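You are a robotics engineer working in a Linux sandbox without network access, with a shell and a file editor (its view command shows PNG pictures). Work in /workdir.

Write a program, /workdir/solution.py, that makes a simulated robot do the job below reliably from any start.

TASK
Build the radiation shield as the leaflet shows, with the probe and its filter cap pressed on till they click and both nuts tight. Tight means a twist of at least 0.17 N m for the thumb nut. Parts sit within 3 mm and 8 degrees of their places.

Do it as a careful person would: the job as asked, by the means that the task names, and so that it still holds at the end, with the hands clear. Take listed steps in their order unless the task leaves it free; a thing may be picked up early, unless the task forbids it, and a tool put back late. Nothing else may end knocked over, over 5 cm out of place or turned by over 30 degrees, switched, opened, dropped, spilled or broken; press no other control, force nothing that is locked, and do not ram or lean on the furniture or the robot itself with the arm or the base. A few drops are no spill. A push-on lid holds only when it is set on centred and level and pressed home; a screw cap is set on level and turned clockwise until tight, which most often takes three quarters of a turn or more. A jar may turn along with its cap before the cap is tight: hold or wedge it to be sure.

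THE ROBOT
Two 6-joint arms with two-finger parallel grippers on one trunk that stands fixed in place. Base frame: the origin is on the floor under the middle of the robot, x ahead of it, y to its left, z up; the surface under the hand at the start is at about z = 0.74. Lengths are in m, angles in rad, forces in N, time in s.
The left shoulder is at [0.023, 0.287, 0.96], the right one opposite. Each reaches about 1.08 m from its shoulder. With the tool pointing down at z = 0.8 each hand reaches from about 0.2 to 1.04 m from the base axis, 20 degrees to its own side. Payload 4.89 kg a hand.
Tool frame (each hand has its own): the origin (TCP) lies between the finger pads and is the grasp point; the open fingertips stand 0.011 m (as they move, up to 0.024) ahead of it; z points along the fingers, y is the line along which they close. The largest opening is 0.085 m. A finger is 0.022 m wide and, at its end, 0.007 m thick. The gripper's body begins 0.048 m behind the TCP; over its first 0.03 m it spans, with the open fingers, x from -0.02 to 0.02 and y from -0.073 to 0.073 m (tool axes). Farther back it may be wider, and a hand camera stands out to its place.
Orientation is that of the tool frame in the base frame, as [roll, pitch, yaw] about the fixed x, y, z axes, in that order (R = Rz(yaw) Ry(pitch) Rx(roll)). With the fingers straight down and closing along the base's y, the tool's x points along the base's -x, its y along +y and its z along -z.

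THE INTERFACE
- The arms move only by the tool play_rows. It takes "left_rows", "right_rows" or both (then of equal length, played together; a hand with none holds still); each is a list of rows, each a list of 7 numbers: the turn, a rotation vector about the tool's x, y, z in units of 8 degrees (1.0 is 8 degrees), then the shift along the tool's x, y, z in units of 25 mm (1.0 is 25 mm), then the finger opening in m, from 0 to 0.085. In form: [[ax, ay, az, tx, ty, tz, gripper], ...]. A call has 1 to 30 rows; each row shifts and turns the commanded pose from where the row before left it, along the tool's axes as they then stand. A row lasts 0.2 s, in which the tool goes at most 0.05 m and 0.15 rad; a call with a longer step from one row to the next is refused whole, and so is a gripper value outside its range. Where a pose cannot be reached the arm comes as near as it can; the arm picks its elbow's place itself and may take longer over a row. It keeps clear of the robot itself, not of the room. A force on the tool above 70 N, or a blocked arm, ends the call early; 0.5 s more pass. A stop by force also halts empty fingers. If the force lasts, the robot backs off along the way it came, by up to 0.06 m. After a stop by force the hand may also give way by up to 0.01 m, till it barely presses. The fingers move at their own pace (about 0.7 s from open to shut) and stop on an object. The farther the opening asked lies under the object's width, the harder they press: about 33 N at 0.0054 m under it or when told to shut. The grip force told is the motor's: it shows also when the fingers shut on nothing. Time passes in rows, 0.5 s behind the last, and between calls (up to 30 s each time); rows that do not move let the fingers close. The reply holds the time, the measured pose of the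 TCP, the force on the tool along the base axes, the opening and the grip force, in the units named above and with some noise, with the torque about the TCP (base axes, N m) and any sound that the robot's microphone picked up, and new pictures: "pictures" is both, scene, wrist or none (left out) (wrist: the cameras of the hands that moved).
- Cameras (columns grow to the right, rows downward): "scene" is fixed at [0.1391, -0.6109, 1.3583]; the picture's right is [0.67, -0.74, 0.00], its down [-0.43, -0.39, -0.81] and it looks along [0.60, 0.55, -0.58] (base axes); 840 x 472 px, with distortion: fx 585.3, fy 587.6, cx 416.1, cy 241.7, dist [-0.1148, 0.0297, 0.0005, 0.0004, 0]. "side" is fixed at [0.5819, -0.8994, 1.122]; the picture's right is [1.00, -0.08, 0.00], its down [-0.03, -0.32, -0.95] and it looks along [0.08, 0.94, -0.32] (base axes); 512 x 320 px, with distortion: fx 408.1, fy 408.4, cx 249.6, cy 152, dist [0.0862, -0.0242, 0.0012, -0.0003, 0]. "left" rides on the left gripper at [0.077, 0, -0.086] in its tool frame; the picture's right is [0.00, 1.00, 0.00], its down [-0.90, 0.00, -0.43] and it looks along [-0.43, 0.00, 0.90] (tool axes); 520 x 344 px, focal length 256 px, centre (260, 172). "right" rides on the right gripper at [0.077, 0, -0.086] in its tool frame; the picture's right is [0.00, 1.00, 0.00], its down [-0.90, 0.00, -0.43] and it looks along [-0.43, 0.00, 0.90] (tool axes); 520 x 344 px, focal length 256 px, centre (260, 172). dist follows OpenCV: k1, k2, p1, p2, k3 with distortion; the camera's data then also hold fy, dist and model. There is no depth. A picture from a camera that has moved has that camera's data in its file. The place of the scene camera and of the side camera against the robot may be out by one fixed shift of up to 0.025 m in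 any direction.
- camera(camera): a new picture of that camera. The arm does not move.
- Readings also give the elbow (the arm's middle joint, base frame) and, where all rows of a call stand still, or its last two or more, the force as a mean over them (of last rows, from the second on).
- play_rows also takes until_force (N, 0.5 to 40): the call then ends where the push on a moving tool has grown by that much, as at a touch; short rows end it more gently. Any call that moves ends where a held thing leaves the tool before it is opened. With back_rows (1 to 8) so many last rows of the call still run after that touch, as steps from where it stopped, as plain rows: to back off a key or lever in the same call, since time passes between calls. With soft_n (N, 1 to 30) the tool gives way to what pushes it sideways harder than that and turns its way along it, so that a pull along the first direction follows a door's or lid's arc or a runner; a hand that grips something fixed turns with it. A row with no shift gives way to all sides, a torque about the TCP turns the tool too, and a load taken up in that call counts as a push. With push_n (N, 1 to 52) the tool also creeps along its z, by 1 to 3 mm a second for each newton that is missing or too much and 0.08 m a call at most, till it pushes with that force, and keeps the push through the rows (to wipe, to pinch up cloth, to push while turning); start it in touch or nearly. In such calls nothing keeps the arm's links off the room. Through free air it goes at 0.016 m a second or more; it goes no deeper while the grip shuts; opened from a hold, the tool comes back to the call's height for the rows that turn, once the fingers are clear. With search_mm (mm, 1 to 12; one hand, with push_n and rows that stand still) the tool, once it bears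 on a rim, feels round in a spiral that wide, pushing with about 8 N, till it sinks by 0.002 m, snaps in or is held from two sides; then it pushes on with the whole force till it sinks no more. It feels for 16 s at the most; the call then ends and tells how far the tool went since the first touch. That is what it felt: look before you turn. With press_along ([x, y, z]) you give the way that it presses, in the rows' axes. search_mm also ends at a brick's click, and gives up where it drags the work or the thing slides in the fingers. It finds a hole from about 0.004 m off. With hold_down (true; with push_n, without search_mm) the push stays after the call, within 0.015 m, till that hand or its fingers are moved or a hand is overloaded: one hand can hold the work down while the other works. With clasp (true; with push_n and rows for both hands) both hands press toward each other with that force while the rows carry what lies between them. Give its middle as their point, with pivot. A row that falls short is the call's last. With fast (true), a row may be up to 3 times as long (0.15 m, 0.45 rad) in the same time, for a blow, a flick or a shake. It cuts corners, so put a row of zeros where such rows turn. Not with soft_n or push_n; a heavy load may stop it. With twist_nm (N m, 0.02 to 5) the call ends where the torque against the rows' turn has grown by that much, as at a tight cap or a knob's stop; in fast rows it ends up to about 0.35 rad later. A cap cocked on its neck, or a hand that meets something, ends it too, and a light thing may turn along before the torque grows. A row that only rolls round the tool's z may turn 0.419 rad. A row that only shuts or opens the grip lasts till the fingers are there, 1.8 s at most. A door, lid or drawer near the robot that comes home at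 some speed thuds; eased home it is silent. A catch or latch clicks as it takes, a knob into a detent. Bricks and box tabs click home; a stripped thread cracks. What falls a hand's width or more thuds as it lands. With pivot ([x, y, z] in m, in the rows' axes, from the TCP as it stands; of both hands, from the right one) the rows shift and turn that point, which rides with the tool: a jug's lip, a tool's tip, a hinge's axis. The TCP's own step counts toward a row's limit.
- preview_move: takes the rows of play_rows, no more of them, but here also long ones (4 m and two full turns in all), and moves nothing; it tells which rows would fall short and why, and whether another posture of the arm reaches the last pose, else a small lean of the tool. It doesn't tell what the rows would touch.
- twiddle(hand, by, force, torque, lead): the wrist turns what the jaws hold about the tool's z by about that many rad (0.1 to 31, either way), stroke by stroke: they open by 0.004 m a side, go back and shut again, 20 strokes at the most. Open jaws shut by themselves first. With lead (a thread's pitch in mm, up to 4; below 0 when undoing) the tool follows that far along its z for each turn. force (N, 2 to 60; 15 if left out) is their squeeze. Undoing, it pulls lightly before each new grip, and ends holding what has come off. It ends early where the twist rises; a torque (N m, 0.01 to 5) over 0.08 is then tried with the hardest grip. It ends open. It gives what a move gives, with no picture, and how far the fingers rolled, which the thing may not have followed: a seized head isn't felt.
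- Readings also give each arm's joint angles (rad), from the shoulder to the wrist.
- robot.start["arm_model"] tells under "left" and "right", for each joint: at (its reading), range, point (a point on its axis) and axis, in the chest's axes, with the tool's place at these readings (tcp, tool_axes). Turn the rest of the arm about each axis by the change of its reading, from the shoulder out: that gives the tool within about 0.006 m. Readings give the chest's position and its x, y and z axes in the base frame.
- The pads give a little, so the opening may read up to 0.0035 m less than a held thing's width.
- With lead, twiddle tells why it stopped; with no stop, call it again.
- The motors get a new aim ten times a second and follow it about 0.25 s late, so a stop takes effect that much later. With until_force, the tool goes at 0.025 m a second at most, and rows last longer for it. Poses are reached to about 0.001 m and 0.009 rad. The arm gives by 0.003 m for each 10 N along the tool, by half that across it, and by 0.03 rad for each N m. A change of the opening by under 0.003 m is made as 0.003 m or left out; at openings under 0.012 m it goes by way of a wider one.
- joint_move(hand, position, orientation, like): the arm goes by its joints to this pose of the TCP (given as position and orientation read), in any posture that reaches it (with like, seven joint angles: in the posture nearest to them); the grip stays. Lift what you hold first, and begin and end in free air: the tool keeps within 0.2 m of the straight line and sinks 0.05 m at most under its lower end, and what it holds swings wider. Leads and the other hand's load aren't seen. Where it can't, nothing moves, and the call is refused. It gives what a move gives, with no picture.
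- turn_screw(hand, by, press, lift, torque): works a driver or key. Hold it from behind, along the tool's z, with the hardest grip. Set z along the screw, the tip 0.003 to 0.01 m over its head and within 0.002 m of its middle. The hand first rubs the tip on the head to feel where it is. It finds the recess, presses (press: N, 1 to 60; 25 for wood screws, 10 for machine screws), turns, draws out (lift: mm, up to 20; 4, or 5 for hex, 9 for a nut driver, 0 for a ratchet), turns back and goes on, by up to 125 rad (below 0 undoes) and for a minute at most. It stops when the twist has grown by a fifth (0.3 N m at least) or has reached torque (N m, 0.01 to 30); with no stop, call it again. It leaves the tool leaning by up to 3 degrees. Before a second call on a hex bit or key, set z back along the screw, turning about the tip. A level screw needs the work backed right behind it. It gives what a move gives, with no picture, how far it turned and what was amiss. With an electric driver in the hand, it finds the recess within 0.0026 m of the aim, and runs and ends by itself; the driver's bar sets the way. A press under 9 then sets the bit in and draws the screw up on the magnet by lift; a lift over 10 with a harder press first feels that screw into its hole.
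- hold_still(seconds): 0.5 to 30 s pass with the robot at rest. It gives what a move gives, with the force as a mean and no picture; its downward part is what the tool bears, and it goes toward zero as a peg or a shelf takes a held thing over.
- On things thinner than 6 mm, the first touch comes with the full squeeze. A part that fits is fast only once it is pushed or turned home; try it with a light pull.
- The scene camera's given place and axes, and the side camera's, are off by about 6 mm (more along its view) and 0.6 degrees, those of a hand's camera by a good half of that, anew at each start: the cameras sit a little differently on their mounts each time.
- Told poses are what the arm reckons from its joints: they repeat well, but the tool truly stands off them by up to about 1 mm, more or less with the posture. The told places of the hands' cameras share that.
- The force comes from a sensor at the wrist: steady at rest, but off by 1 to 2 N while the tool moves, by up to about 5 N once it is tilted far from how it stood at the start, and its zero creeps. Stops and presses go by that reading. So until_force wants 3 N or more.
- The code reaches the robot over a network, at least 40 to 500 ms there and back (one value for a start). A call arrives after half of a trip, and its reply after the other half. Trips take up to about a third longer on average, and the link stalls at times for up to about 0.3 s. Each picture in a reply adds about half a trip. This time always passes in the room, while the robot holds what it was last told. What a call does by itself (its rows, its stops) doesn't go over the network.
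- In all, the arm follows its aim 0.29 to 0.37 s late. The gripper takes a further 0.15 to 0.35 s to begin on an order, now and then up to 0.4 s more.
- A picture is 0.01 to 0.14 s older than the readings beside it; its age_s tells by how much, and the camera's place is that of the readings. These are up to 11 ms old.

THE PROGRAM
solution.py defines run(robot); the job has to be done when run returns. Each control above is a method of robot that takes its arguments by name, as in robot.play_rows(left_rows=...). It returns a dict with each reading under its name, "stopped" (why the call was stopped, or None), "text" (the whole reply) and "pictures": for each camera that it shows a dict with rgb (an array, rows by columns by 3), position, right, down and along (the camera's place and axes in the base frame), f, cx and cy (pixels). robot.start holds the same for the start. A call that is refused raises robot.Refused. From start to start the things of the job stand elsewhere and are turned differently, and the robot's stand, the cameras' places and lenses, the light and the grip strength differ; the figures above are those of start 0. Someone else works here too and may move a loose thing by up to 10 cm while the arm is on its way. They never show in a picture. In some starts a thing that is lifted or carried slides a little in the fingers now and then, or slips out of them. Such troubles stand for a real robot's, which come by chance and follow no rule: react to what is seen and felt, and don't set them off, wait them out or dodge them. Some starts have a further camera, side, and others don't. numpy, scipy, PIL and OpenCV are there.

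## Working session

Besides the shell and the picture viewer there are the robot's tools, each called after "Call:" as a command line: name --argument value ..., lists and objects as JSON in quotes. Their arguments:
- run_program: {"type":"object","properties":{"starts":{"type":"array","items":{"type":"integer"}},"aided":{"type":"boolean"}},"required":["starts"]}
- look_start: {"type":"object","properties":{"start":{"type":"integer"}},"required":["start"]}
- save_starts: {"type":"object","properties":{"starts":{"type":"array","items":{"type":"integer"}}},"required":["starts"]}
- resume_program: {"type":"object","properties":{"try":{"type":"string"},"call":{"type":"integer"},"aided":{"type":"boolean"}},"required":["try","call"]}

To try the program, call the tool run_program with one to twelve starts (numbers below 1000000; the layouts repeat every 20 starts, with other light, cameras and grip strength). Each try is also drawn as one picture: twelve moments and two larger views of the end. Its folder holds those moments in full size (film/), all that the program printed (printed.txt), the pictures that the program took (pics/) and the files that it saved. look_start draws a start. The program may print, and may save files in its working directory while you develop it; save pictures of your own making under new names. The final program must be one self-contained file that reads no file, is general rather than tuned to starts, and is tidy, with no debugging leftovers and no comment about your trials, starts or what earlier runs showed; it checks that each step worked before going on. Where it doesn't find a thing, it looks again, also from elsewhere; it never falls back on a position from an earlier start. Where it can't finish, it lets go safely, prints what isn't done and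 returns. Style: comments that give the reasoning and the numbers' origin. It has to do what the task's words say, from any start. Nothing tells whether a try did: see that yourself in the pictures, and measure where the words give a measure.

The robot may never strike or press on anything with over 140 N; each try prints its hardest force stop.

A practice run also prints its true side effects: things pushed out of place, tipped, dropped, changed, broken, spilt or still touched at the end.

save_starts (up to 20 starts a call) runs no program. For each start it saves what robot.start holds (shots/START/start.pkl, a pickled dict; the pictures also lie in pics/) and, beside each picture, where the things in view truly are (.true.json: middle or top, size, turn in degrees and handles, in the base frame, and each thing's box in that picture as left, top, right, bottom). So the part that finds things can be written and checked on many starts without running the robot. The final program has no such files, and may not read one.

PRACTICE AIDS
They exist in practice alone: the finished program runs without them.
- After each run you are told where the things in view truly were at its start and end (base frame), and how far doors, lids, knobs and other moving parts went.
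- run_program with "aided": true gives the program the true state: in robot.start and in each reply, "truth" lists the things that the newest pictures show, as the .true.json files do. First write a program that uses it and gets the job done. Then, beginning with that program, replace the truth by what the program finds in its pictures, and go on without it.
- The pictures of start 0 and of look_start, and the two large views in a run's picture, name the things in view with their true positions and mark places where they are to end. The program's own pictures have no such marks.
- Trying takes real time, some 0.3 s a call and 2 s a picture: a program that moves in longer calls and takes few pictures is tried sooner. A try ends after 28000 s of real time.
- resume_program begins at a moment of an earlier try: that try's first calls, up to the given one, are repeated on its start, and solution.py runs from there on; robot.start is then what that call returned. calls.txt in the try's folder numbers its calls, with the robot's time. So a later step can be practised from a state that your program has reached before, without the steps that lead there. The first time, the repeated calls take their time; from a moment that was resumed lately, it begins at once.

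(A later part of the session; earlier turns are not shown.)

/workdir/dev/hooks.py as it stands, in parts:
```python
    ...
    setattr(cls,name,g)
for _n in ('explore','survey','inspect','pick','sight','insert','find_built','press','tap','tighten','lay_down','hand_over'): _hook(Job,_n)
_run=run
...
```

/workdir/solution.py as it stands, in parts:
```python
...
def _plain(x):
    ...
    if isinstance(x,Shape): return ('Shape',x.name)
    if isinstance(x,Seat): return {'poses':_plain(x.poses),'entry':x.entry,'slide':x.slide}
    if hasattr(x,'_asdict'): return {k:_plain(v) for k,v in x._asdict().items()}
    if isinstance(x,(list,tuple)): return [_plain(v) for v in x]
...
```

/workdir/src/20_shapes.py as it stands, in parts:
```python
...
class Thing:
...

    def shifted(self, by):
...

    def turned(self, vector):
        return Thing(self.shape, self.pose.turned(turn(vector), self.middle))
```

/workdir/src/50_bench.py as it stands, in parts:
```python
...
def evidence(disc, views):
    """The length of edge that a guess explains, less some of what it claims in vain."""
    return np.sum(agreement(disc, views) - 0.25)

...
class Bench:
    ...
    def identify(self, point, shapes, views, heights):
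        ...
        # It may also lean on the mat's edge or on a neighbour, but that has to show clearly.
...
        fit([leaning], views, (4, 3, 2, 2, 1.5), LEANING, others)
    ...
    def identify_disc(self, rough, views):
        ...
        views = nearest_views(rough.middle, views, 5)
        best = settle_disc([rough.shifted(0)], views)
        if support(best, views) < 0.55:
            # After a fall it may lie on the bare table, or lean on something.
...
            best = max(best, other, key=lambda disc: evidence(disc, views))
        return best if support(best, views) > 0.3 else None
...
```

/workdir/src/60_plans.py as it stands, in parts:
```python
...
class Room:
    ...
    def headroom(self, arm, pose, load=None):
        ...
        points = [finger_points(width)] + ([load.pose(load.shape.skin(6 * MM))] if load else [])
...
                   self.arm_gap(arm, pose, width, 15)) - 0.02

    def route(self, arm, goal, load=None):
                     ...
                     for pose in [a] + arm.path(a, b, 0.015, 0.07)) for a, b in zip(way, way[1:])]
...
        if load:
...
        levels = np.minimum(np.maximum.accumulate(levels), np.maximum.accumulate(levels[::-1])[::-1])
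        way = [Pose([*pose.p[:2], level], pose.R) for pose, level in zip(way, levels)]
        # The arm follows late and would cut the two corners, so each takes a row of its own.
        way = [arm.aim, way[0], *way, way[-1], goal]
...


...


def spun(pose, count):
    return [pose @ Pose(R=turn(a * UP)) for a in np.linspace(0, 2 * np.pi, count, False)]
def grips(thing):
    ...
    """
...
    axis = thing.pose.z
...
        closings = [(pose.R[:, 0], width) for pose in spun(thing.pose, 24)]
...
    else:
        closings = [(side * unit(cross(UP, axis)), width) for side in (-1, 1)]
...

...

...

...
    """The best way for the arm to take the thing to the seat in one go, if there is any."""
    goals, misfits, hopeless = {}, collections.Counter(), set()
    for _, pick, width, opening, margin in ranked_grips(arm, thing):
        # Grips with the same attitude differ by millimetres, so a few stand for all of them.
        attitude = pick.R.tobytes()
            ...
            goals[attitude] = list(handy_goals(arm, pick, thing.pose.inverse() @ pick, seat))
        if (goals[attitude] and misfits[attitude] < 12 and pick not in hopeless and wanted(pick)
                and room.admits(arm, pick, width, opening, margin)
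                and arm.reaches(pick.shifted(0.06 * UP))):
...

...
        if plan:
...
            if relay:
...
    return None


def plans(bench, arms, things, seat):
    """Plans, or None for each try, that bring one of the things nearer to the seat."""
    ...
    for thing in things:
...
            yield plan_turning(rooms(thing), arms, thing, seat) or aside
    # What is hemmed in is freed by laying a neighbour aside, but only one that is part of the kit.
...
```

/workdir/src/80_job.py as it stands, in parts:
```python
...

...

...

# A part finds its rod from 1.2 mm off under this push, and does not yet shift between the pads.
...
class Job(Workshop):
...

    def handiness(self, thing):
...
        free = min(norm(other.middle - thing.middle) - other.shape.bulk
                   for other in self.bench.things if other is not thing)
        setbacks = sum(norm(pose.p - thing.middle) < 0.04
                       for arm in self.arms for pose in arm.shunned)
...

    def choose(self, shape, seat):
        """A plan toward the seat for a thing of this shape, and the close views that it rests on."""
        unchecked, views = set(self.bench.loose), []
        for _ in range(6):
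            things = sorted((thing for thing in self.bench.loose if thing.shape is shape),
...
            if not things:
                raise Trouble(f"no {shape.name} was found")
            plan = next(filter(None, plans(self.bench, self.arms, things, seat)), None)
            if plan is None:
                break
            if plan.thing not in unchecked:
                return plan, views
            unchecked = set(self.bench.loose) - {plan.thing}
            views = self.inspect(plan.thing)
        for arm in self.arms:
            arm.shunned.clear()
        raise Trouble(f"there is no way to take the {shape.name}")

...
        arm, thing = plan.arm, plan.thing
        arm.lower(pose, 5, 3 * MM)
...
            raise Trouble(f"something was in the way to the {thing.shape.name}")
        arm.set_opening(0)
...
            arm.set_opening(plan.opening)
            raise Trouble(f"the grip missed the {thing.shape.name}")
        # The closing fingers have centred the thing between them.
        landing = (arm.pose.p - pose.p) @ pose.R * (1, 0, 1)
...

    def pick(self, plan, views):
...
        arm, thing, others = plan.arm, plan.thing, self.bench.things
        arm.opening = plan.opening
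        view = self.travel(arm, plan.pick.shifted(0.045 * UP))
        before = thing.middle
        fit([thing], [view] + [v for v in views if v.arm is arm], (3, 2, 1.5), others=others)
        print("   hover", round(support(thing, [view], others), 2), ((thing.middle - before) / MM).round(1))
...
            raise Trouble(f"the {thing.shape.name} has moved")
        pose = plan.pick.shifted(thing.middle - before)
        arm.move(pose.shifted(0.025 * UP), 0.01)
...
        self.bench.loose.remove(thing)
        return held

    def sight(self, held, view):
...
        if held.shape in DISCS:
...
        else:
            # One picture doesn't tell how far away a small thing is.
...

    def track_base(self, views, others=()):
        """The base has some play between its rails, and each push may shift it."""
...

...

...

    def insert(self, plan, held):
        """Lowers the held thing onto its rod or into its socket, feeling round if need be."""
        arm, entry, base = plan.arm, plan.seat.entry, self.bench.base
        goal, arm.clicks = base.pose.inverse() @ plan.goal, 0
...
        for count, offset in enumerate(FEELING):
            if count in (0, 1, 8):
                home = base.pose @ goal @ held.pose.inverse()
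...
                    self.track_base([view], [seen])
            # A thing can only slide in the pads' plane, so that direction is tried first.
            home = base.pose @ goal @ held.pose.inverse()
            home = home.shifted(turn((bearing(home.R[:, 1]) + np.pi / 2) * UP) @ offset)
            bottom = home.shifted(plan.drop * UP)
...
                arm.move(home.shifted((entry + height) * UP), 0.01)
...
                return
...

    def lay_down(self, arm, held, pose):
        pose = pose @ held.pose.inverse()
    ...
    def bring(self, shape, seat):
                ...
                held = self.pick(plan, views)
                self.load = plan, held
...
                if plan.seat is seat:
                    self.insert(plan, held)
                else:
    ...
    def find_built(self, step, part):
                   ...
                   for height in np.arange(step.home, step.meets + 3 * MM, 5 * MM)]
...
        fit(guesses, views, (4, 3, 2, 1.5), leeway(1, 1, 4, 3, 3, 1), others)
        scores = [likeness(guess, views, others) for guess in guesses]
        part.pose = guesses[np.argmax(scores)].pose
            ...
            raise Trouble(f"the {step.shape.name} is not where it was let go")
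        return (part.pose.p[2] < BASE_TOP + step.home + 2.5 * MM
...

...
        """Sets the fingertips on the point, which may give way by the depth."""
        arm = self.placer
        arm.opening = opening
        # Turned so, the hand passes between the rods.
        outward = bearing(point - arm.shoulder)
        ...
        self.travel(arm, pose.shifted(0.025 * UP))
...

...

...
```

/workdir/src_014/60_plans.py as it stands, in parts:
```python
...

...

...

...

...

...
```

View /workdir/v/a.png

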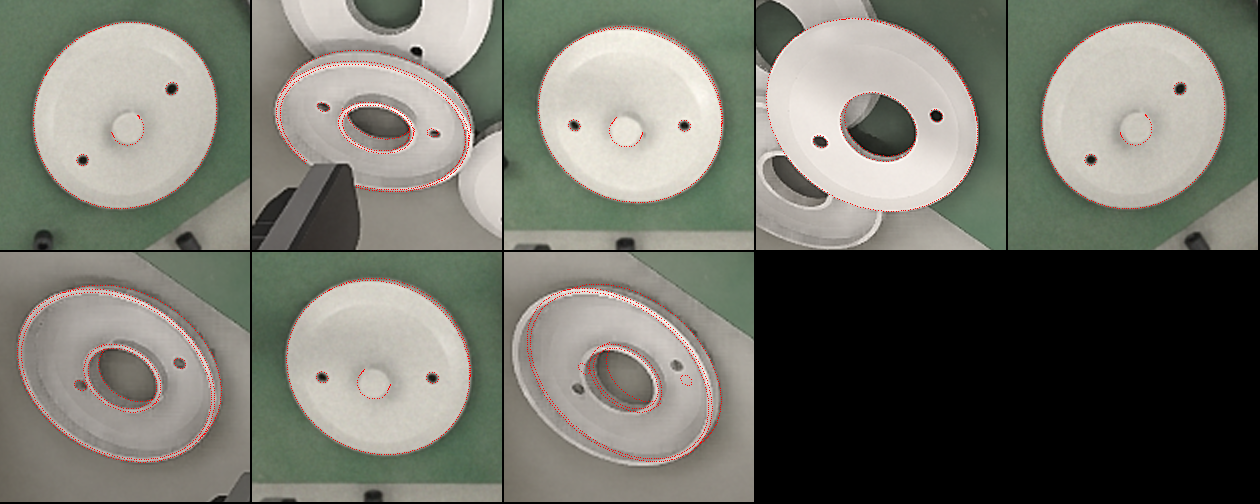

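```bash
cd /workdir && python - <<'E'
from ed import *
sub('50','agreement(disc, views) - 0.15','agreement(disc, views) - 0.25')
between('50','            leaning = [Thing(PLATE, rough','            best = max(best, other','''            ways = circle(0, 1)[::2]
            guesses = [rough.shifted(0.012 * UP).turned(20 * DEG * way) for way in ways]
            guesses += [rough.shifted(0.016 * way - 0.005 * UP) for way in [0 * UP, *ways]]
            other = settle_disc(guesses, views)
''')
sub('50','settle_disc([Thing(PLATE, rough.pose)], views)','settle_disc([rough.shifted(0)], views)')
sub('50','leaning = Thing(level.shape, level.pose)','leaning = level.shifted(0)')
sub('20','''    def turned(self, vector):
        return Thing(''','''    def shifted(self, by):
        return Thing(self.shape, self.pose.shifted(by))

    def turned(self, vector):
        return Thing(''')
# planner
sub('60','''        return min(self.gap(pose(np.vstack(points)), 15), self.arm_gap(arm, pose, width, 15)) - 0.02
''','''        points = pose(np.vstack(points))
        # Someone may have laid a thing where the mat was bare.
        return min(self.gap(points, 15), points[:, 2].min() - MAT - 0.01,
                   self.arm_gap(arm, pose, width, 15)) - 0.02
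''')
between('60','        levels = np.max([[pose','class Seat','''        # A load is carried low and at half speed, so that it doesn't tumble far if it slips.
        heights, step = [pose.p[2] for pose in way], (0.022, 0.12) if load else (0.049, 0.148)
        if load:
            heights[1:-1] = [pose.p[2] * (not arm.reaches(Pose([*pose.p[:2], need], pose.R)))
                             for pose, need in zip(way[1:-1], needs)]
        levels = np.max([heights, [0] + needs, needs + [0]], axis=0)
        levels = np.minimum(np.maximum.accumulate(levels), np.maximum.accumulate(levels[::-1])[::-1])
        way = [Pose([*pose.p[:2], level], pose.R) for pose, level in zip(way, levels)]
        # The arm follows late and would cut the two corners, so each takes a row of its own.
        way = [arm.aim, way[0], *way, way[-1], goal]
        return [pose for a, b in zip(way, way[1:]) for pose in arm.path(a, b, *step)]


''')
between('60','class Seat','def spun','''# Where a part may go: its possible poses, the height over them at which it meets its rod or socket,
# and how far over them it may be let go, to slide the rest of the way.
Seat = collections.namedtuple("Seat", "poses entry slide", defaults=(0.0, 0.0))


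''')
sub('60','''    offset, width, low, high = thing.shape.wall
    axis = thing.pose.z
    if abs(axis[2]) > 0.9:
        closings = [(pose.R[:, 0], width) for pose in spun(thing.pose, 24)]
        down = -np.sign(axis[2]) * axis
''','''    offset, width, low, high = SKIRT if thing.shape is ROOF and thing.overturned else thing.shape.wall
    axis = thing.pose.z
    if abs(axis[2]) > 0.9 or thing.shape in DISCS:
        closings = [(pose.R[:, 0], width) for pose in spun(thing.pose, 24)]
        down = axis if thing.overturned else -axis
''')
sub('60','''Plan = collections.namedtuple("Plan", "arm thing pick width opening seat goal drop")''',
'''# A relay is the plan by which the other hand takes the thing over at the goal.
Plan = collections.namedtuple("Plan", "arm thing pick width opening seat goal drop relay",
                              defaults=[None])''')
sub('60','''def make_plan(room, arm, thing, seat):
    """The best way for the arm to take the thing to the seat in one go, if there is any."""
    goals, misfits, hopeless = {}, collections.Counter(), set()
    for _, pick, width, opening, margin in ranked_grips(arm, thing):
''','''def make_plan(room, arm, thing, seat, wanted=lambda pick: True):
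    """The best way for the arm to take the thing to the seat in one go, if there is any."""
    goals, misfits, hopeless = {}, collections.Counter(), set()
    for _, pick, width, opening, margin in ranked_grips(arm, thing):
''')
sub('60','misfits[attitude] < 12 and pick not in hopeless\n','misfits[attitude] < 12 and pick not in hopeless and wanted(pick)\n')
sub('60','''def plans(bench''','''def plan_handover(room, arms, disc):
    """A plan to right an overturned disc: the other hand takes it by its top and lays it down."""
    rest = Seat([pose for spot in free_spots(room, disc.shape) for pose in spun(Pose(spot), 8)])
    giver, taker = nearest_first(arms, disc)
    # Hands that face each other squarely would have their wrists straight, so they meet at a slant.
    for ahead, slant in itertools.product((0.45, 0.4, 0.5), (50, 130)):
        axes = tool_axes(giver.inward * slant * DEG, 77 * DEG)
        plan = make_plan(room, giver, disc, Seat(spun(Pose((ahead, 0, 1.06), axes), 12)))
        if plan:
            side = plan.goal.R @ (disc.pose.local(plan.pick.p) * (1, 1, 0))
            relay = make_plan(room, taker, Thing(disc.shape, plan.goal), rest, lambda pick: (
                disc.shape is ROOF or (pick.p - plan.goal.p) @ unit(side) < -0.03))
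            if relay:
                return plan._replace(relay=relay)
    return None


def plans(bench''')
sub('60','''        if aside := plan_aside(rooms(thing), arms, thing):
''','''        if thing.shape in DISCS and thing.overturned:
            yield plan_handover(rooms(thing), arms, thing)
        elif aside := plan_aside(rooms(thing), arms, thing):
''')
# job
sub('80','''# A spacer and a plate's deck make one storey; the deck's underside is 11.5 mm over the plate's foot.
STOREY, DECK = 16.6 * MM, 11.5 * MM
''','''# A spacer and a plate's deck make one storey; the deck's underside is 11 mm over the plate's foot.
STOREY, DECK = 16.9 * MM, 11 * MM

# The rods are thinner for the length of their thread, and a part can catch on the step below it.
THREAD = 14 * MM
''')
between('80','    def handiness','    def pick','''    def handiness(self, thing):
        """Things that stand upright, free and on top come first, those that gave trouble last."""
        free = min(norm(other.middle - thing.middle) - other.shape.bulk
                   for other in self.bench.things if other is not thing)
        setbacks = sum(norm(pose.p - thing.middle) < 0.04
                       for arm in self.arms for pose in arm.shunned)
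        return min(free, 0.04) + 0.03 * thing.pose.z[2] + thing.middle[2] - setbacks

    def choose(self, shape, seat):
        """A plan toward the seat for a thing of this shape, and the close views that it rests on."""
        unchecked, views = set(self.bench.loose), []
        for _ in range(6):
            things = sorted((thing for thing in self.bench.loose if thing.shape is shape),
                            key=lambda thing: 0.012 * (thing in unchecked) - self.handiness(thing))
            if not things:
                raise Trouble(f"no {shape.name} was found")
            plan = next(filter(None, plans(self.bench, self.arms, things, seat)), None)
            if plan is None:
                break
            if plan.thing not in unchecked:
                return plan, views
            unchecked = set(self.bench.loose) - {plan.thing}
            views = self.inspect(plan.thing)
        for arm in self.arms:
            arm.shunned.clear()
        raise Trouble(f"there is no way to take the {shape.name}")

''')
between('80','    def pick','    def track_base','''    def grasp(self, plan, pose):
        """Shuts the hand on the thing at the pose, and gives the thing as it sits in the hand."""
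        arm, thing = plan.arm, plan.thing
        arm.lower(pose, 5, 3 * MM)
        if norm(arm.pose.p - pose.p) > 3 * MM:
            raise Trouble(f"something was in the way to the {thing.shape.name}")
        arm.set_opening(0)
        if arm.width < MM or abs(arm.width - plan.width + MM) > 2.5 * MM:
            arm.set_opening(plan.opening)
            raise Trouble(f"the grip missed the {thing.shape.name}")
        # The closing fingers have centred the thing between them.
        landing = (arm.pose.p - pose.p) @ pose.R * (1, 0, 1)
        return Thing(thing.shape, pose.inverse() @ thing.pose).shifted(-landing)

    def pick(self, plan, views):
        """Takes the thing after a last look from right over it."""
        arm, thing, others = plan.arm, plan.thing, self.bench.things
        arm.opening = plan.opening
        view = self.travel(arm, plan.pick.shifted(0.045 * UP))
        before = thing.middle
        fit([thing], [view] + [v for v in views if v.arm is arm], (3, 2, 1.5), others=others)
        print("   hover", round(support(thing, [view], others), 2), ((thing.middle - before) / MM).round(1))
        if support(thing, [view], others) < 0.35:
            raise Trouble(f"the {thing.shape.name} has moved")
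        pose = plan.pick.shifted(thing.middle - before)
        arm.move(pose.shifted(0.025 * UP), 0.01)
        held = self.grasp(plan, pose)
        self.bench.loose.remove(thing)
        return held

    def sight(self, held, view):
        """Corrects by a picture how the thing sits in the hand, and gives it as it was seen."""
        seen, axes = Thing(held.shape, view.tool @ held.pose), view.tool.R
        if held.shape in DISCS:
            firm = loose = leeway(1, 1, 3, 2, 5, 5)
        else:
            # One picture doesn't tell how far away a small thing is.
            ray = unit(seen.middle - view.camera.p)
            axes = np.c_[unit(cross(axes[:, 1], ray)), axes[:, 1], ray]
            firm, loose = leeway(3, 1, 0.01, 0.01, 0.01, 0.01), leeway(5, 1, 0.01, 0.01, 15, 0.01)
        # It may have slid and swivelled between the pads, but that has to show clearly.
        slid = [seen.turned(angle * DEG * axes[:, 1]).shifted(-sag * MM * UP)
                for angle in (-20, -8, 8, 20) for sag in (0, 4)]
        fit([seen], [view], (4, 3, 2, 2, 1.5), firm, axes=axes)
        fit(slid, [view], (4, 3, 2, 2, 1.5), loose, axes=axes)
        best = max([seen] + slid, key=lambda guess: support(guess, [view]) + 0.17 * (guess is seen))
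        print("   sight", round(support(best, [view]), 2), ((view.tool.local(best.middle) - held.middle) / MM).round(1), (turn_vector(view.tool.R.T @ best.pose.R @ held.pose.R.T) / DEG).round(1), round(view.width / MM, 1), round(support(seen, [view]), 2))
        if support(best, [view]) < 0.3:
            raise Trouble(f"the {held.shape.name} has shifted in the hand")
        held.pose = view.tool.inverse() @ best.pose
        return best

''')
between('80','    def insert','    def lay_down','''    def rub(self, arm, radius, twist=0.0, about=UP):
        """Circles with a push of about 4 N, so that a part drops off the step that it rests on."""
        centre = Pose(arm.pose.p - 1.5 * MM * UP, arm.aim.R)
        twisted = centre.turned(turn(twist * UP), about)
        arm.play([twisted.shifted(radius * way) for way in circle(0, 1)] + [centre])

    def slide_down(self, arm, held, bottom):
        """Follows a part down its rod, past the step where the thread ends."""
        for count, (radius, twist) in enumerate(((1, 0), (1.6, 0), (1.1, 1), (1.1, -1))):
            if arm.pose.p[2] - bottom.p[2] > 2.5 * MM:
                self.rub(arm, radius * MM, twist * DEG, arm.aim(held.middle))
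                short = arm.lower(Pose([*arm.aim.p[:2], bottom.p[2]], arm.aim.R), 5, 1.5 * MM)
                print("   rub", count, "short", round(short / MM, 1), ((arm.pose.p - bottom.p)[:2] / MM).round(1))

    def insert(self, plan, held):
        """Lowers the held thing onto its rod or into its socket, feeling round if need be."""
        arm, entry, base = plan.arm, plan.seat.entry, self.bench.base
        goal, arm.clicks = base.pose.inverse() @ plan.goal, 0
        # A chamfer stops a part within 2.5 mm. The probe goes no farther unless it is pressed.
        caught = 0.8 * MM if held.shape is PROBE else 4 * MM
        for count, offset in enumerate(FEELING):
            if count in (0, 1, 8):
                home = base.pose @ goal @ held.pose.inverse()
                view = self.travel(arm, home.shifted((entry + 0.014) * UP), held)
                seen = self.sight(held, view)
                if held.shape not in DISCS:                    # those hide the rods
                    self.track_base([view], [seen])
            # A thing can only slide in the pads' plane, so that direction is tried first.
            home = base.pose @ goal @ held.pose.inverse()
            home = home.shifted(turn((bearing(home.R[:, 1]) + np.pi / 2) * UP) @ offset)
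            bottom = home.shifted(plan.drop * UP)
            if Room(self.bench).arm_gap(arm, bottom, plan.width, 1) < 0:
                raise Trouble(f"the {held.shape.name} sits too crooked in the hand")
            for height in (7 * MM, 4 * MM):
                arm.move(home.shifted((entry + height) * UP), 0.01)
            depth = entry - plan.drop - arm.lower(bottom, PUSH, 1.5 * MM)
            print("   try", count, "depth", round(depth / MM, 1), "short", round((entry - plan.drop - depth) / MM, 1), ((arm.pose.p - home.p)[:2] / MM).round(1), arm.reading("force"))
            if depth > caught:
                if entry > THREAD:
                    self.slide_down(arm, held, bottom)
                return
            arm.lift(9 * MM)
        raise Trouble(f"the {held.shape.name} did not go on")

    def hand_over(self, plan, held):
        """Passes the held thing to the other hand, and gives that one's plan and hold."""
        giver, relay, back = plan.arm, plan.relay, Pose(-0.06 * UP)
        taker, thing, grip = relay.arm, relay.thing, plan.goal.inverse() @ relay.pick
        view = self.travel(giver, plan.goal @ held.pose.inverse(), held)
        thing.pose = self.sight(held, view).pose
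        taker.opening = relay.opening
        taker.move(thing.pose @ grip @ back @ back)
        try:
            taker.move(thing.pose @ grip @ back, 0.02, rest=2, pictures="wrist")
            fit([thing], [View(taker)], (4, 3, 2, 1.5), leeway(3, 3, 3, 1, 1, 1))
            print("   taker", round(support(thing, [View(taker)]), 2), ((thing.pose.p - (view.tool @ held.pose).p) / MM).round(1))
            taker.move(thing.pose @ grip @ Pose(-0.025 * UP), 0.01)
            self.load = relay, self.grasp(relay, thing.pose @ grip)
            giver.set_opening(giver.width + 2 * RELEASE)
            giver.move(giver.aim @ back, 0.005)
        finally:
            taker.move(taker.aim @ back @ back, 0.01)
        return self.load

''')
sub('80','''                self.load = plan, held
                if plan.seat is seat:
                    self.insert''','''                self.load = plan, held
                if plan.relay:
                    plan, held = self.hand_over(plan, held)
                if plan.seat is seat:
                    self.insert''')
sub('80','''        fit(guesses, views, (4, 3, 2, 1.5), leeway(1, 1, 4, 3, 3, 1), others)
''','''        if step.shape in DISCS:
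            # Caught on both rods' steps, a disc swings about the line between them.
            caught = Thing(step.shape, self.on_base(0, step.meets - THREAD))
            guesses += [Thing(step.shape, caught.pose.turned(
                turn(angle * DEG * caught.pose.R[:, 1]), caught.pose(DECK * UP)))
                for angle in (-21, -14, -7, 7, 14, 21)]
        fit(guesses, views, (4, 3, 2, 1.5), leeway(1, 1, 4, 3, 3, 1), others)
''')
between('80','    def touch','    def press','''    def touch(self, point, opening, depth):
        """Sets the fingertips on the point, which may give way by the depth."""
        arm = self.placer
        arm.opening = opening
        # Turned so, the hand passes between the rods.
        outward = bearing(point - arm.shoulder)
        facing = outward + wrap(bearing(self.bench.base.pose.R[:, 1]) - outward, np.pi)
        pose = Pose(point + fingertip(opening) * UP, tool_axes(facing))
        self.travel(arm, pose.shifted(0.025 * UP))
        arm.lower(pose.shifted(-depth * UP))

    def tap(self, step, part):
        """Frees a part that hangs, with the fingertips astride the rod where it is highest."""
        side = step.side or -np.sign(part.pose.z @ self.bench.base.pose.R[:, 1])
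        self.touch(self.on_base(side, ROD_LENGTH - 0.01).p, 0.01, 0.04)
        for radius in (1.2 * MM, 1.8 * MM):
            self.rub(self.placer, radius)

''')
sub('80','self.touch(arm, part.pose(height * UP), opening, 3 * MM, 4)','self.touch(part.pose(height * UP), opening, 3 * MM)')
sub('80','self.tap(part)','self.tap(step, part)')
sub('80','''step.home + 3.5 * MM
                and angle_between(part.pose.z, UP) < 6 * DEG)''','''step.home + 2.5 * MM
                and angle_between(part.pose.z, UP) < (3 if step.shape in DISCS else 7) * DEG)''')
sub('80','knob + 1.5 * MM + fingertip','knob + 0.5 * MM + fingertip')
sub('dev/hooks.py',"    if isinstance(x,Seat): return {'poses':_plain(x.poses),'entry':x.entry,'slide':x.slide}\n","")
sub('dev/hooks.py',"'lay_down'","'lay_down','hand_over'")
E
cat > t1.py <<'E'
exec(open('rl.py').read())
S=list(leaflet_steps())
for nm,k in(('110',2),('105',1)):
  R=Run('014_'+nm); J=R.job
  for n in R.of('find_built')[-k:]:
    B=R.state(n); V=R.views(n); B.built=B.built[:13]; part=Thing(PLATE,J.on_base(0,.09)); B.built.append(part); it=iter(V); J.look=lambda *a:[next(it)]; J.placer=J.arms[0]
    try: print(J.find_built(S[13],part))
    except Trouble as e: print(e)
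R=Run('014_118'); J=R.job; n=R.of('survey')[4]; B=R.state(n); B.find_loose(R.views(n),B.mat.p,1); d=[t for t in B.loose if t.shape is PLATE][0]
roof=[t for t in B.loose if t.shape is ROOF][0]; roof.pose=resting(ROOF,[*roof.middle[:2],MAT],160*DEG,1).pose
for t in(d,roof):
    t0=time.time(); p=plan_handover(Room(B,t),J.arms,t); print(t.overturned,time.time()-t0)
    if p:
        g=p.goal@t.pose.inverse()@p.pick; r=p.relay; print(p.arm.side,g.p,g.z,g.R[:,1],p.arm.roll(g),'|',r.pick.p,r.pick.z,r.pick.R[:,1],r.arm.roll(r.pick),r.goal.p)
        for a,s,e in((p.arm,p.pick.shifted(.1*UP),g),(r.arm,r.arm.parked,r.pick@Pose(-.12*UP)),(p.arm,g@Pose(-.06*UP),p.arm.parked),(r.arm,r.pick@Pose(-.12*UP),(r.goal@p.goal.inverse()@r.pick).shifted(.03*UP))): print(''.join('.' if a.reaches(q) else 'x' for q in a.path(s,e)))
E
python t1.py; grep -h "built \(louvre\|roof\)" runs/014*/dev.txt | sed 's/.*\] \([0-9.]*\) \[.*/\1/' | sort -n | tr '\n' ' '
```

```text
   base [800.3 -10.1] 0.1 0.57 2
   built louvre plate [-0.  -2.3 12.6] 10.7 [0.19 0.2  0.79] 0.26 2
False
   base [800.3 -10.3] 0.1 0.53 2
   built louvre plate [-1.4 -0.9 21.3] 5.9 [0.12 0.14 0.19] 0.21 2
the louvre plate is not where it was let go
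   base [ 500.6 -109.4] -0.2 0.5 2
   built louvre plate [-0.2  0.6 20.1] 2.5 [0.14 0.17 0.2 ] 0.21 2
the louvre plate is not where it was let go
True 0.12318754196166992
left [ 0.42 -0.01  1.06] [ 0.63 -0.75 -0.22] [0.77 0.64 0.  ] 0.0957039506564003 | [0.49 0.   1.05] [-0.63  0.75  0.22] [ 0.77  0.64 -0.  ] -0.376646034085173 [0.5  0.16 0.75]
...........
.........................
........................
.......................
True 0.14889001846313477
right [0.41 0.02 1.09] [ 0.63  0.75 -0.22] [-0.59  0.64  0.49] 0.43683233441803804 | [0.47 0.03 1.05] [-0.63 -0.75  0.22] [-0.7   0.67  0.25] 0.07797373325703612 [0.57 0.19 0.75]
............
..........................
.....................
....................
0.0 0.0 0.1 0.1 0.1 0.1 0.1 0.1 0.1 0.1 0.1 0.1 0.1 0.1 0.1 0.1 0.1 0.2 0.2 0.2 0.2 0.2 0.2 0.2 0.2 0.2 0.2 0.2 0.2 0.2 0.3 0.3 0.3 0.3 0.3 0.3 0.3 0.3 0.3 0.4 0.4 0.4 0.4 0.5 0.6 1.5 3.5 3.5 4.2 4.4 4.9 8.0 
```

```bash
cd /workdir && ls && wc -l src/*.py && cat build.sh && cat t1.py
```

```text
ba.py
build.sh
dbg1.py
dbg2.py
dbg3.py
det.py
detall.sh
dev
ed.py
geo.py
geo2.py
geo9.pkl
geo9lin.pkl
insp.py
lib0.py
lib1.py
lost.py
mont.py
mounts.pkl
o1.txt
o2.txt
off.py
pics
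plantest.py
prep.py
rl.py
runs
shots
show.py
solution.py
src
src_014
src_old0
start0
stats.py
t1.py
tri.py
v
   95 src/10_basics.py
  157 src/20_shapes.py
  150 src/30_arm.py
  191 src/40_views.py
  319 src/50_bench.py
  270 src/60_plans.py
  145 src/70_robot.py
  382 src/80_job.py
 1709 total
# sh build.sh [dev files...]
python - "$@" <<'P'
import glob,sys
parts=[open(f).read().rstrip('\n') for f in sorted(glob.glob('/workdir/src/*.py'))+sys.argv[1:]]
s='\n\n\n'.join(parts)+'\n'; compile(s,'solution.py','exec'); open('/workdir/solution.py','w').write(s)
P
exec(open('rl.py').read())
S=list(leaflet_steps())
for nm,k in(('110',2),('105',1)):
  R=Run('014_'+nm); J=R.job
  for n in R.of('find_built')[-k:]:
    B=R.state(n); V=R.views(n); B.built=B.built[:13]; part=Thing(PLATE,J.on_base(0,.09)); B.built.append(part); it=iter(V); J.look=lambda *a:[next(it)]; J.placer=J.arms[0]
    try: print(J.find_built(S[13],part))
    except Trouble as e: print(e)
R=Run('014_118'); J=R.job; n=R.of('survey')[4]; B=R.state(n); B.find_loose(R.views(n),B.mat.p,1); d=[t for t in B.loose if t.shape is PLATE][0]
roof=[t for t in B.loose if t.shape is ROOF][0]; roof.pose=resting(ROOF,[*roof.middle[:2],MAT],160*DEG,1).pose
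for t in(d,roof):
    t0=time.time(); p=plan_handover(Room(B,t),J.arms,t); print(t.overturned,time.time()-t0)
    if p:
        g=p.goal@t.pose.inverse()@p.pick; r=p.relay; print(p.arm.side,g.p,g.z,g.R[:,1],p.arm.roll(g),'|',r.pick.p,r.pick.z,r.pick.R[:,1],r.arm.roll(r.pick),r.goal.p)
        for a,s,e in((p.arm,p.pick.shifted(.1*UP),g),(r.arm,r.arm.parked,r.pick@Pose(-.12*UP)),(p.arm,g@Pose(-.06*UP),p.arm.parked),(r.arm,r.pick@Pose(-.12*UP),(r.goal@p.goal.inverse()@r.pick).shifted(.03*UP))): print(''.join('.' if a.reaches(q) else 'x' for q in a.path(s,e)))
```

```bash
cd /workdir && cat src/10_basics.py src/20_shapes.py src/30_arm.py
```

```text
import collections
import functools
import itertools
import re

import cv2
import numpy as np
from scipy.spatial.transform import Rotation

MM = 0.001
DEG = np.pi / 180
AHEAD, LEFT, UP = np.eye(3)


# ---------------------------------------------------------------------------------------------
# Geometry
# ---------------------------------------------------------------------------------------------

def dot(a, b):
    return np.einsum("...i,...i", a, b)


def norm(v):
    return np.sqrt(dot(v, v))


def unit(v):
    v = np.asarray(v, float)
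    return v / np.maximum(norm(v), 1e-12)[..., None]


def cross(a, b):
    return np.array([a[1] * b[2] - a[2] * b[1], a[2] * b[0] - a[0] * b[2],
                     a[0] * b[1] - a[1] * b[0]])


def turn(vector):
    return cv2.Rodrigues(np.asarray(vector, float))[0]


def turn_vector(matrix):
    return Rotation.from_matrix(matrix).as_rotvec()


def heading(angle):
    return np.array([np.cos(angle), np.sin(angle), 0 * angle]).T


def bearing(v):
    return np.arctan2(v[1], v[0])


def wrap(angle, period=2 * np.pi):
    return (angle + period / 2) % period - period / 2


def angle_between(a, b):
    return np.arccos(np.clip(unit(a) @ unit(b), -1, 1))


def swing(a, b):
    """The shortest turn that takes direction a to direction b."""
    axis = cross(a, b)
    if norm(axis) < 1e-9:
        axis = cross(a, AHEAD if abs(a[0]) < 0.9 else LEFT)
    return turn(unit(axis) * angle_between(a, b))


class Pose:
    """A place p and axes R. Poses chain with @, and pose(points) carries points outward."""

    def __init__(self, p=(0, 0, 0), R=np.eye(3)):
        self.p, self.R = np.array(p, float), np.array(R, float)

    def __call__(self, points):
        return np.asarray(points) @ self.R.T + self.p

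    def __matmul__(self, other):
        return Pose(self(other.p), self.R @ other.R)

    @property
    def z(self):
        return self.R[:, 2]

    def inverse(self):
        return Pose(-self.p @ self.R, self.R.T)

    def local(self, points):
        return (np.asarray(points) - self.p) @ self.R

    def shifted(self, by):
        return Pose(self.p + by, self.R)

    def turned(self, matrix, about):
        return Pose(about + matrix @ (self.p - about), matrix @ self.R)
# ---------------------------------------------------------------------------------------------
# The kit's shapes
# ---------------------------------------------------------------------------------------------

def lathe(outline, creases=(), at=(0, 0)):
    """The faces of a turned solid, as rows of x, y, r0, h0, r1, h1, the normal, the normal of the
    face before, and whether the corner between them shows by shading and not only as a contour.

    The outline is (radius, height) in mm, from the foot outward and upward.
    """
    first = np.array(outline, float) * MM
    last = np.roll(first, -1, axis=0)
    normals = unit((last - first) @ [[0, -1], [1, 0]])
    return np.c_[0 * first + np.array(at) * MM, first, last, normals, np.roll(normals, 1, axis=0),
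                 np.isin(range(len(first)), creases)]


def circle(radius, spacing):
    """Outward directions round a level circle."""
    return heading(np.linspace(0, 2 * np.pi, max(12, int(2 * np.pi * radius / spacing)), False))


class Shape:
    """A part made of turned solids, with holes (x, y, radius, from, to height) drilled in it.

    The fingers hold it on a wall: (distance of its middle from the axis, width, from, to height).
    """

    def __init__(self, name, colour, solids, wall=(), holes=()):
        self.name, self.colour, self.faces = name, colour, np.vstack(solids)
        self.wall, self.holes = np.array(wall) * MM, np.array(holes) * MM
        self.radius = (norm(self.faces[:, :2]) + self.faces[:, 2]).max()
        self.height = self.faces[:, 3].max()
        self.bulk = np.hypot(self.radius, self.height / 2)

    @functools.lru_cache(maxsize=None)
    def skin(self, spacing):
        """Points all over the surface."""
        return np.vstack([(x, y, h) + r * circle(r, spacing)
                          for (x, y), a, b in self.faces[:, :6].reshape(-1, 3, 2)
                          for r, h in np.linspace(a, b, int(norm(b - a) / spacing) + 1, False)])

    @functools.lru_cache(maxsize=None)
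    def corners(self, spacing):
        """Points round all corners, with their tangents, both faces' normals and their kind."""
        rims = [(x, y, r, h, r, h, 0, up, 0, up, True)
                for x, y, r, *ends in self.holes for h, up in zip(ends, (-1, 1))]
        rows = []
        for x, y, r, h, _, _, out, up, out_before, up_before, crease in [*self.faces, *rims]:
            convex = out_before * up > up_before * out
            rows += [(*((x, y, h) + r * way), *cross(UP, way), *(out * way + up * UP),
                      *(out_before * way + up_before * UP), convex, crease)
                     for way in circle(r, spacing) if r > 0]
        return np.split(np.array(rows), (3, 6, 9, 12), axis=1)

    @functools.lru_cache(maxsize=None)
    def flanks(self, spacing):
        """Steps along the outward faces, for each side: x, y, radius, height, normal and side."""
        return np.array([(*at, *step, *normal, side)
                         for at, a, b, normal in self.faces[:, :8].reshape(-1, 4, 2)
                         for step in np.linspace(a, b, 2 * int(norm(b - a) / spacing) + 1)[1::2]
                         for side in (-1, 1) if normal[0] > 0]).T

    def edges(self, eye, spacing):
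        """Points and tangents of the edges that can be seen from the eye."""
        points, tangents, after, before, kind = self.corners(spacing)
        one, other = dot(eye - points, after) > 0, dot(eye - points, before) > 0
        facing = np.where(one != other, kind[:, 0], one * kind[:, 1]) > 0
        # A flank's contour runs where the sight grazes it.
        x, y, r, h, out, up, side = self.flanks(spacing)
        toward = eye[0] - x + 1j * (eye[1] - y)
        grazing = (r - up / out * (eye[2] - h)) / (abs(toward) + 1e-9)
        way = heading(np.angle(toward) + side * np.arccos(np.clip(grazing, -1, 1)))
        out, up = out[:, None], up[:, None]
        facing = np.r_[facing, abs(grazing) < 1]
        points = np.vstack([points, np.stack([x, y, h], 1) + r[:, None] * way])[facing]
        tangents = np.vstack([tangents, out * UP - up * way])[facing]
        normals = np.vstack([unit(after + before), out * way + up * UP])[facing]
        shows = ~self.hides(points + 0.2 * MM * normals, eye)
        return points[shows], tangents[shows]

    def hides(self, points, eye):
        """Whether the way from each point to the eye crosses one of the faces."""
        x, y, r0, h0, r1, h1 = self.faces[:, :6].T[..., None]
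        (px, py, pz), (wx, wy, wz) = points.T, (eye - points).T
        # The squared distance from the axis is a t^2 + 2 b t + c, at the share t of the way.
        a, b, c = wx ** 2 + wy ** 2, (px - x) * wx + (py - y) * wy, (px - x) ** 2 + (py - y) ** 2
        with np.errstate(all="ignore"):
            t = (h0 - pz) / wz
            r = np.sqrt((a * t + 2 * b) * t + c)
            hidden = (h0 == h1) & (t > 0) & (t < 1) & ((r - r0) * (r - r1) < 0)
            slope = (r1 - r0) / (h1 - h0)
            r, dr = r0 + slope * (pz - h0), slope * wz
            a, b, c = a - dr ** 2, b - r * dr, c - r ** 2
            root = np.sqrt(b ** 2 - a * c)
            for t in ((-b - root) / a, (-b + root) / a):
                hidden |= (t > 0) & (t < 1) & ((pz + t * wz - h0) * (pz + t * wz - h1) < 0)
        return hidden.any(0)


# The kit's dimensions, measured in close pictures. Each part stands as it does in the shield.
ROD_OFFSET, ROD_LENGTH = 33 * MM, 100 * MM
DISH = [(43, 11.5), (53.4, 7), (53.4, 0), (55.4, 0), (55.4, 9.3), (44, 14.2)]
ROD_HOLES = [(0, 33, 3.5, 11.5, 14.2), (0, -33, 3.5, 11.5, 14.2)]
ROD = [(0, 0), (2.9, 0), (2.9, 98.5), (1.7, 100), (0, 100)]

SPACER = Shape("spacer", "dark", [lathe([(3.7, 0), (7, 0), (7, 14), (3.7, 14)], (0, 1, 2, 3))],
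               (0, 14, 0, 14))
PLATE = Shape("louvre plate", "grey",
              [lathe([(19.7, 14.2), (19.7, 4.3), (22, 4.3), (22, 11.5), *DISH],
                     (0, 1, 2, 6, 7, 8))],
              (35.8, 39, 4.3, 9.3), ROD_HOLES)
ROOF = Shape("roof", "grey",
             [lathe([(0, 11.5), *DISH, (9, 14.2), (9, 26), (7, 28), (0, 28)], (3, 4, 5))],
             (0, 19, 16, 26), ROD_HOLES)
PROBE = Shape("probe", "blue",
              [lathe([(0, 0), (5, 0), (6, 1), (6, 10.5), (8, 10.5), (8, 37.2), (7, 38.2), (3, 38.2),
                      (3, 49.3), (2.2, 50.1), (0, 50.1)], (3, 4))],
              (0, 16, 18, 37))
CAP = Shape("filter cap", "brass",
            [lathe([(0, 12), (3.8, 12), (3.8, 1.5), (5.3, 0), (8, 0), (8, 18), (6, 20), (0, 20)],
                   (2, 3))],
            (0, 16, 2, 18))
NUT = Shape("thumb nut", "brass",
            [lathe([(3.2, 0), (7.3, 0), (7.3, 9), (12.6, 9), (12.6, 20), (3.2, 20)], (0, 4, 5))],
            (0, 24.5, 9, 20))
RING = Shape("probe stand", "grey",
             [lathe([(6.8, 0), (12, 0), (12, 12), (7.8, 12), (6.8, 11)], (2, 3))])
BASE = Shape("base", "grey",
             [lathe([(6.4, 0), (11, 0), (11, 12), (7.4, 12), (6.4, 11)], (2, 3)),
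              lathe(ROD, at=(0, 33)), lathe(ROD, at=(0, -33))])
DISCS = (PLATE, ROOF)
KIT = {PROBE: 1, CAP: 1, SPACER: 10, PLATE: 4, ROOF: 1, NUT: 2, RING: 1}

# The wall by which the roof is held when it lies on its knob.
SKIRT = np.array((53.9, 3.5, 0, 5)) * MM


class Thing:
    """A shape at a pose. The pose's origin is the part's foot and its z the part's axis."""

    def __init__(self, shape, pose):
        self.shape, self.pose = shape, pose

    @property
    def middle(self):
        return self.pose(self.shape.height / 2 * UP)

    @property
    def overturned(self):
        return self.pose.z[2] < -0.5

    def shifted(self, by):
        return Thing(self.shape, self.pose.shifted(by))

    def turned(self, vector):
        return Thing(self.shape, self.pose.turned(turn(vector), self.middle))
# ---------------------------------------------------------------------------------------------
# The arms and their cameras
# ---------------------------------------------------------------------------------------------

class Trouble(Exception):
    """A step did not work out."""


WIDEST = 0.085

# The hand camera's told place on the tool. Its axes are the picture's right, down and along.
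TOLD_MOUNT = Pose((0.077, 0, -0.086),
                  turn(-np.arcsin(0.4302) * LEFT) @ turn(90 * DEG * UP))


def fingertip(opening):
    """How far the fingertips stand ahead of the TCP: they swing on links of 57.5 mm."""
    return np.sqrt(0.0575 ** 2 - (opening / 2 - 0.0055) ** 2) - 0.033


def tool_axes(facing, tilt=0.0):
    """Fingers down with the camera looking toward facing; tilt swings the fingers that way too."""
    return turn(facing * UP) @ turn((np.pi - tilt) * LEFT)


class Arm:
    """One arm: its kinematics, its moves and its last readings."""

    # Link lengths, from robot.start["arm_model"].
    UPPER, FORE, OFFSET, WRIST, HAND = 0.425, 0.392, 0.134, 0.1, 0.242

    def __init__(self, robot, side):
        self.robot, self.side = robot, side
        self.inward = 1 if side == "right" else -1
        self.shoulder = np.array([0.06, -0.42 * self.inward, 0.96])
        self.parked = Pose((0.36, -0.55 * self.inward, 1.05), tool_axes(0))
        self.mount, self.bias = TOLD_MOUNT, np.zeros(3)
        self.shunned = []                    # poses at which something went wrong
        self.clicks = 0
        self.reply = robot.start
        self.aim = self.pose
        self.opening = min(self.width, WIDEST)

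    def reading(self, name):
        return np.array(self.reply[f"{self.side}_{name}"])

    @property
    def pose(self):
        axes = Rotation.from_euler("xyz", self.reading("orientation")).as_matrix()
        return Pose(self.reading("position") + self.bias, axes)

    @property
    def width(self):
        return float(self.reading("width"))

    def wrist(self, p, z):
        """For a TCP and tool axis: the wrist's link, and its joints from the hand inward."""
        centre = p - self.HAND * z
        way = centre - self.shoulder
        swivel = bearing(way) - self.inward * np.arcsin(min(1, self.OFFSET / norm(way[:2])))
        across = heading(swivel + np.pi / 2)
        link = unit(cross(z, across))
        knuckle = centre - self.WRIST * link
        return link, np.array([centre, knuckle, knuckle - self.inward * self.OFFSET * across])

    def roll(self, pose):
        """The last joint's angle; at 0 the camera is on the side of the arm's own base."""
        link = self.wrist(pose.p, pose.z)[0]
        return np.arctan2(link @ pose.R[:, 1], -link @ pose.R[:, 0])

    def rolled(self, p, z, roll):
        x = turn(roll * z) @ -self.wrist(p, z)[0]
        return Pose(p, np.c_[x, cross(z, x), z])

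    def reaches(self, pose):
        """Whether the pose leaves some room to the joints' ends, the trunk and the other hand."""
        _, (centre, knuckle, forearm_end) = self.wrist(pose.p, pose.z)
        over_trunk = min(knuckle[0], forearm_end[0]) < 0.2 and knuckle[2] < 0.87
        wrist_straight = abs(unit(knuckle - forearm_end) @ pose.z) > 0.92
        crowded = min(norm(p[:2] - self.parked.p[:2] * (1, -1)) for p in (pose.p, centre)) < 0.27
        shunned = any(norm(pose.p - bad.p) < 0.01 and abs(pose.R - bad.R).max() < 0.2
                      for bad in self.shunned)
        return (0.17 < norm(forearm_end - self.shoulder) < self.UPPER + self.FORE - 0.012
                and abs(self.roll(pose)) < 2.95
                and not (over_trunk or wrist_straight or crowded or shunned))

    def path(self, start, end, step=0.045, bend=0.14):
        """One pose a row. The roll goes the way that the last joint allows, not the short one."""
        rolls = self.roll(start), self.roll(end)
        lean = turn_vector(swing(start.z, end.z))
        count = int(norm(end.p - start.p) / step) + 1
        while True:
            poses = [self.rolled(start.p + t * (end.p - start.p), turn(t * lean) @ start.z,
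                                 np.interp(t, (0, 1), rolls))
                     for t in np.linspace(0, 1, count + 1)]
            most = max(norm(turn_vector(a.R.T @ b.R)) for a, b in zip(poses, poses[1:]))
            if most <= bend:
                return poses[1:]
            if count > 150:
                raise Trouble("the wrist would have to flip")
            count = int(count * most / bend) + 1

    def rows(self, poses):
        steps = [a.inverse() @ b for a, b in zip([self.aim] + poses, poses)]
        rows = [[*turn_vector(s.R) / (8 * DEG), *s.p / 0.025, self.opening] for s in steps]
        return {f"{self.side}_rows": np.array(rows).tolist()}

    def play(self, poses, pictures=None, **options):
        """Runs the poses as rows, as far as the arm reaches or till a touch that is waited for."""
        for first in range(0, len(poses), 30):
            batch = poses[first:first + 30]
            if pictures and first + 30 >= len(poses):
                options["pictures"] = pictures
            self.reply = self.robot.play_rows(**self.rows(batch), **options)
            stopped, text = self.reply["stopped"], self.reply["text"]
            touched, short = "on the row's line" in text, "out of reach" in text
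            self.clicks += bool(re.search("heard.*(snap|click)", text))
            # Rows are relative to a commanded pose that is never told. The arm lands about 0.5 mm
            # beside it, so readings only nudge its estimate, unless the robot has set it anew.
            goal, pose = batch[-1], self.pose
            if touched:
                way = unit(goal.p - self.aim.p)
                self.aim = goal.shifted((pose.p - goal.p) @ way * way)
            else:
                gain = 1.0 if stopped or short or "push_n" in options else 0.4
                self.aim = Pose(goal.p + gain * (pose.p - goal.p),
                                turn(gain * turn_vector(pose.R @ goal.R.T)) @ goal.R)
            if stopped and not touched:
                raise Trouble(stopped.split(";")[0].split(": ")[-1])
            if short or touched:
                return

    def move(self, pose, step=0.045, rest=0, **options):
        self.play(self.path(self.aim, pose, step) + [pose] * rest, **options)

    def lower(self, pose, force=4.0, step=2 * MM):
        """Feels its way toward the pose, and tells how far over it the tool has stopped."""
        self.move(pose, step, until_force=force)
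        return self.pose.p[2] - pose.p[2]

    def lift(self, height):
        self.move(self.aim.shifted(height * UP), 0.01)

    def set_opening(self, opening):
        self.opening = float(np.clip(opening, 0, WIDEST))
        self.play([self.aim])

    def looking_at(self, point, distance, axes):
        """The tool pose with these axes that has the point in the middle of the picture."""
        return Pose(point - axes @ self.mount(distance * UP), axes)
```

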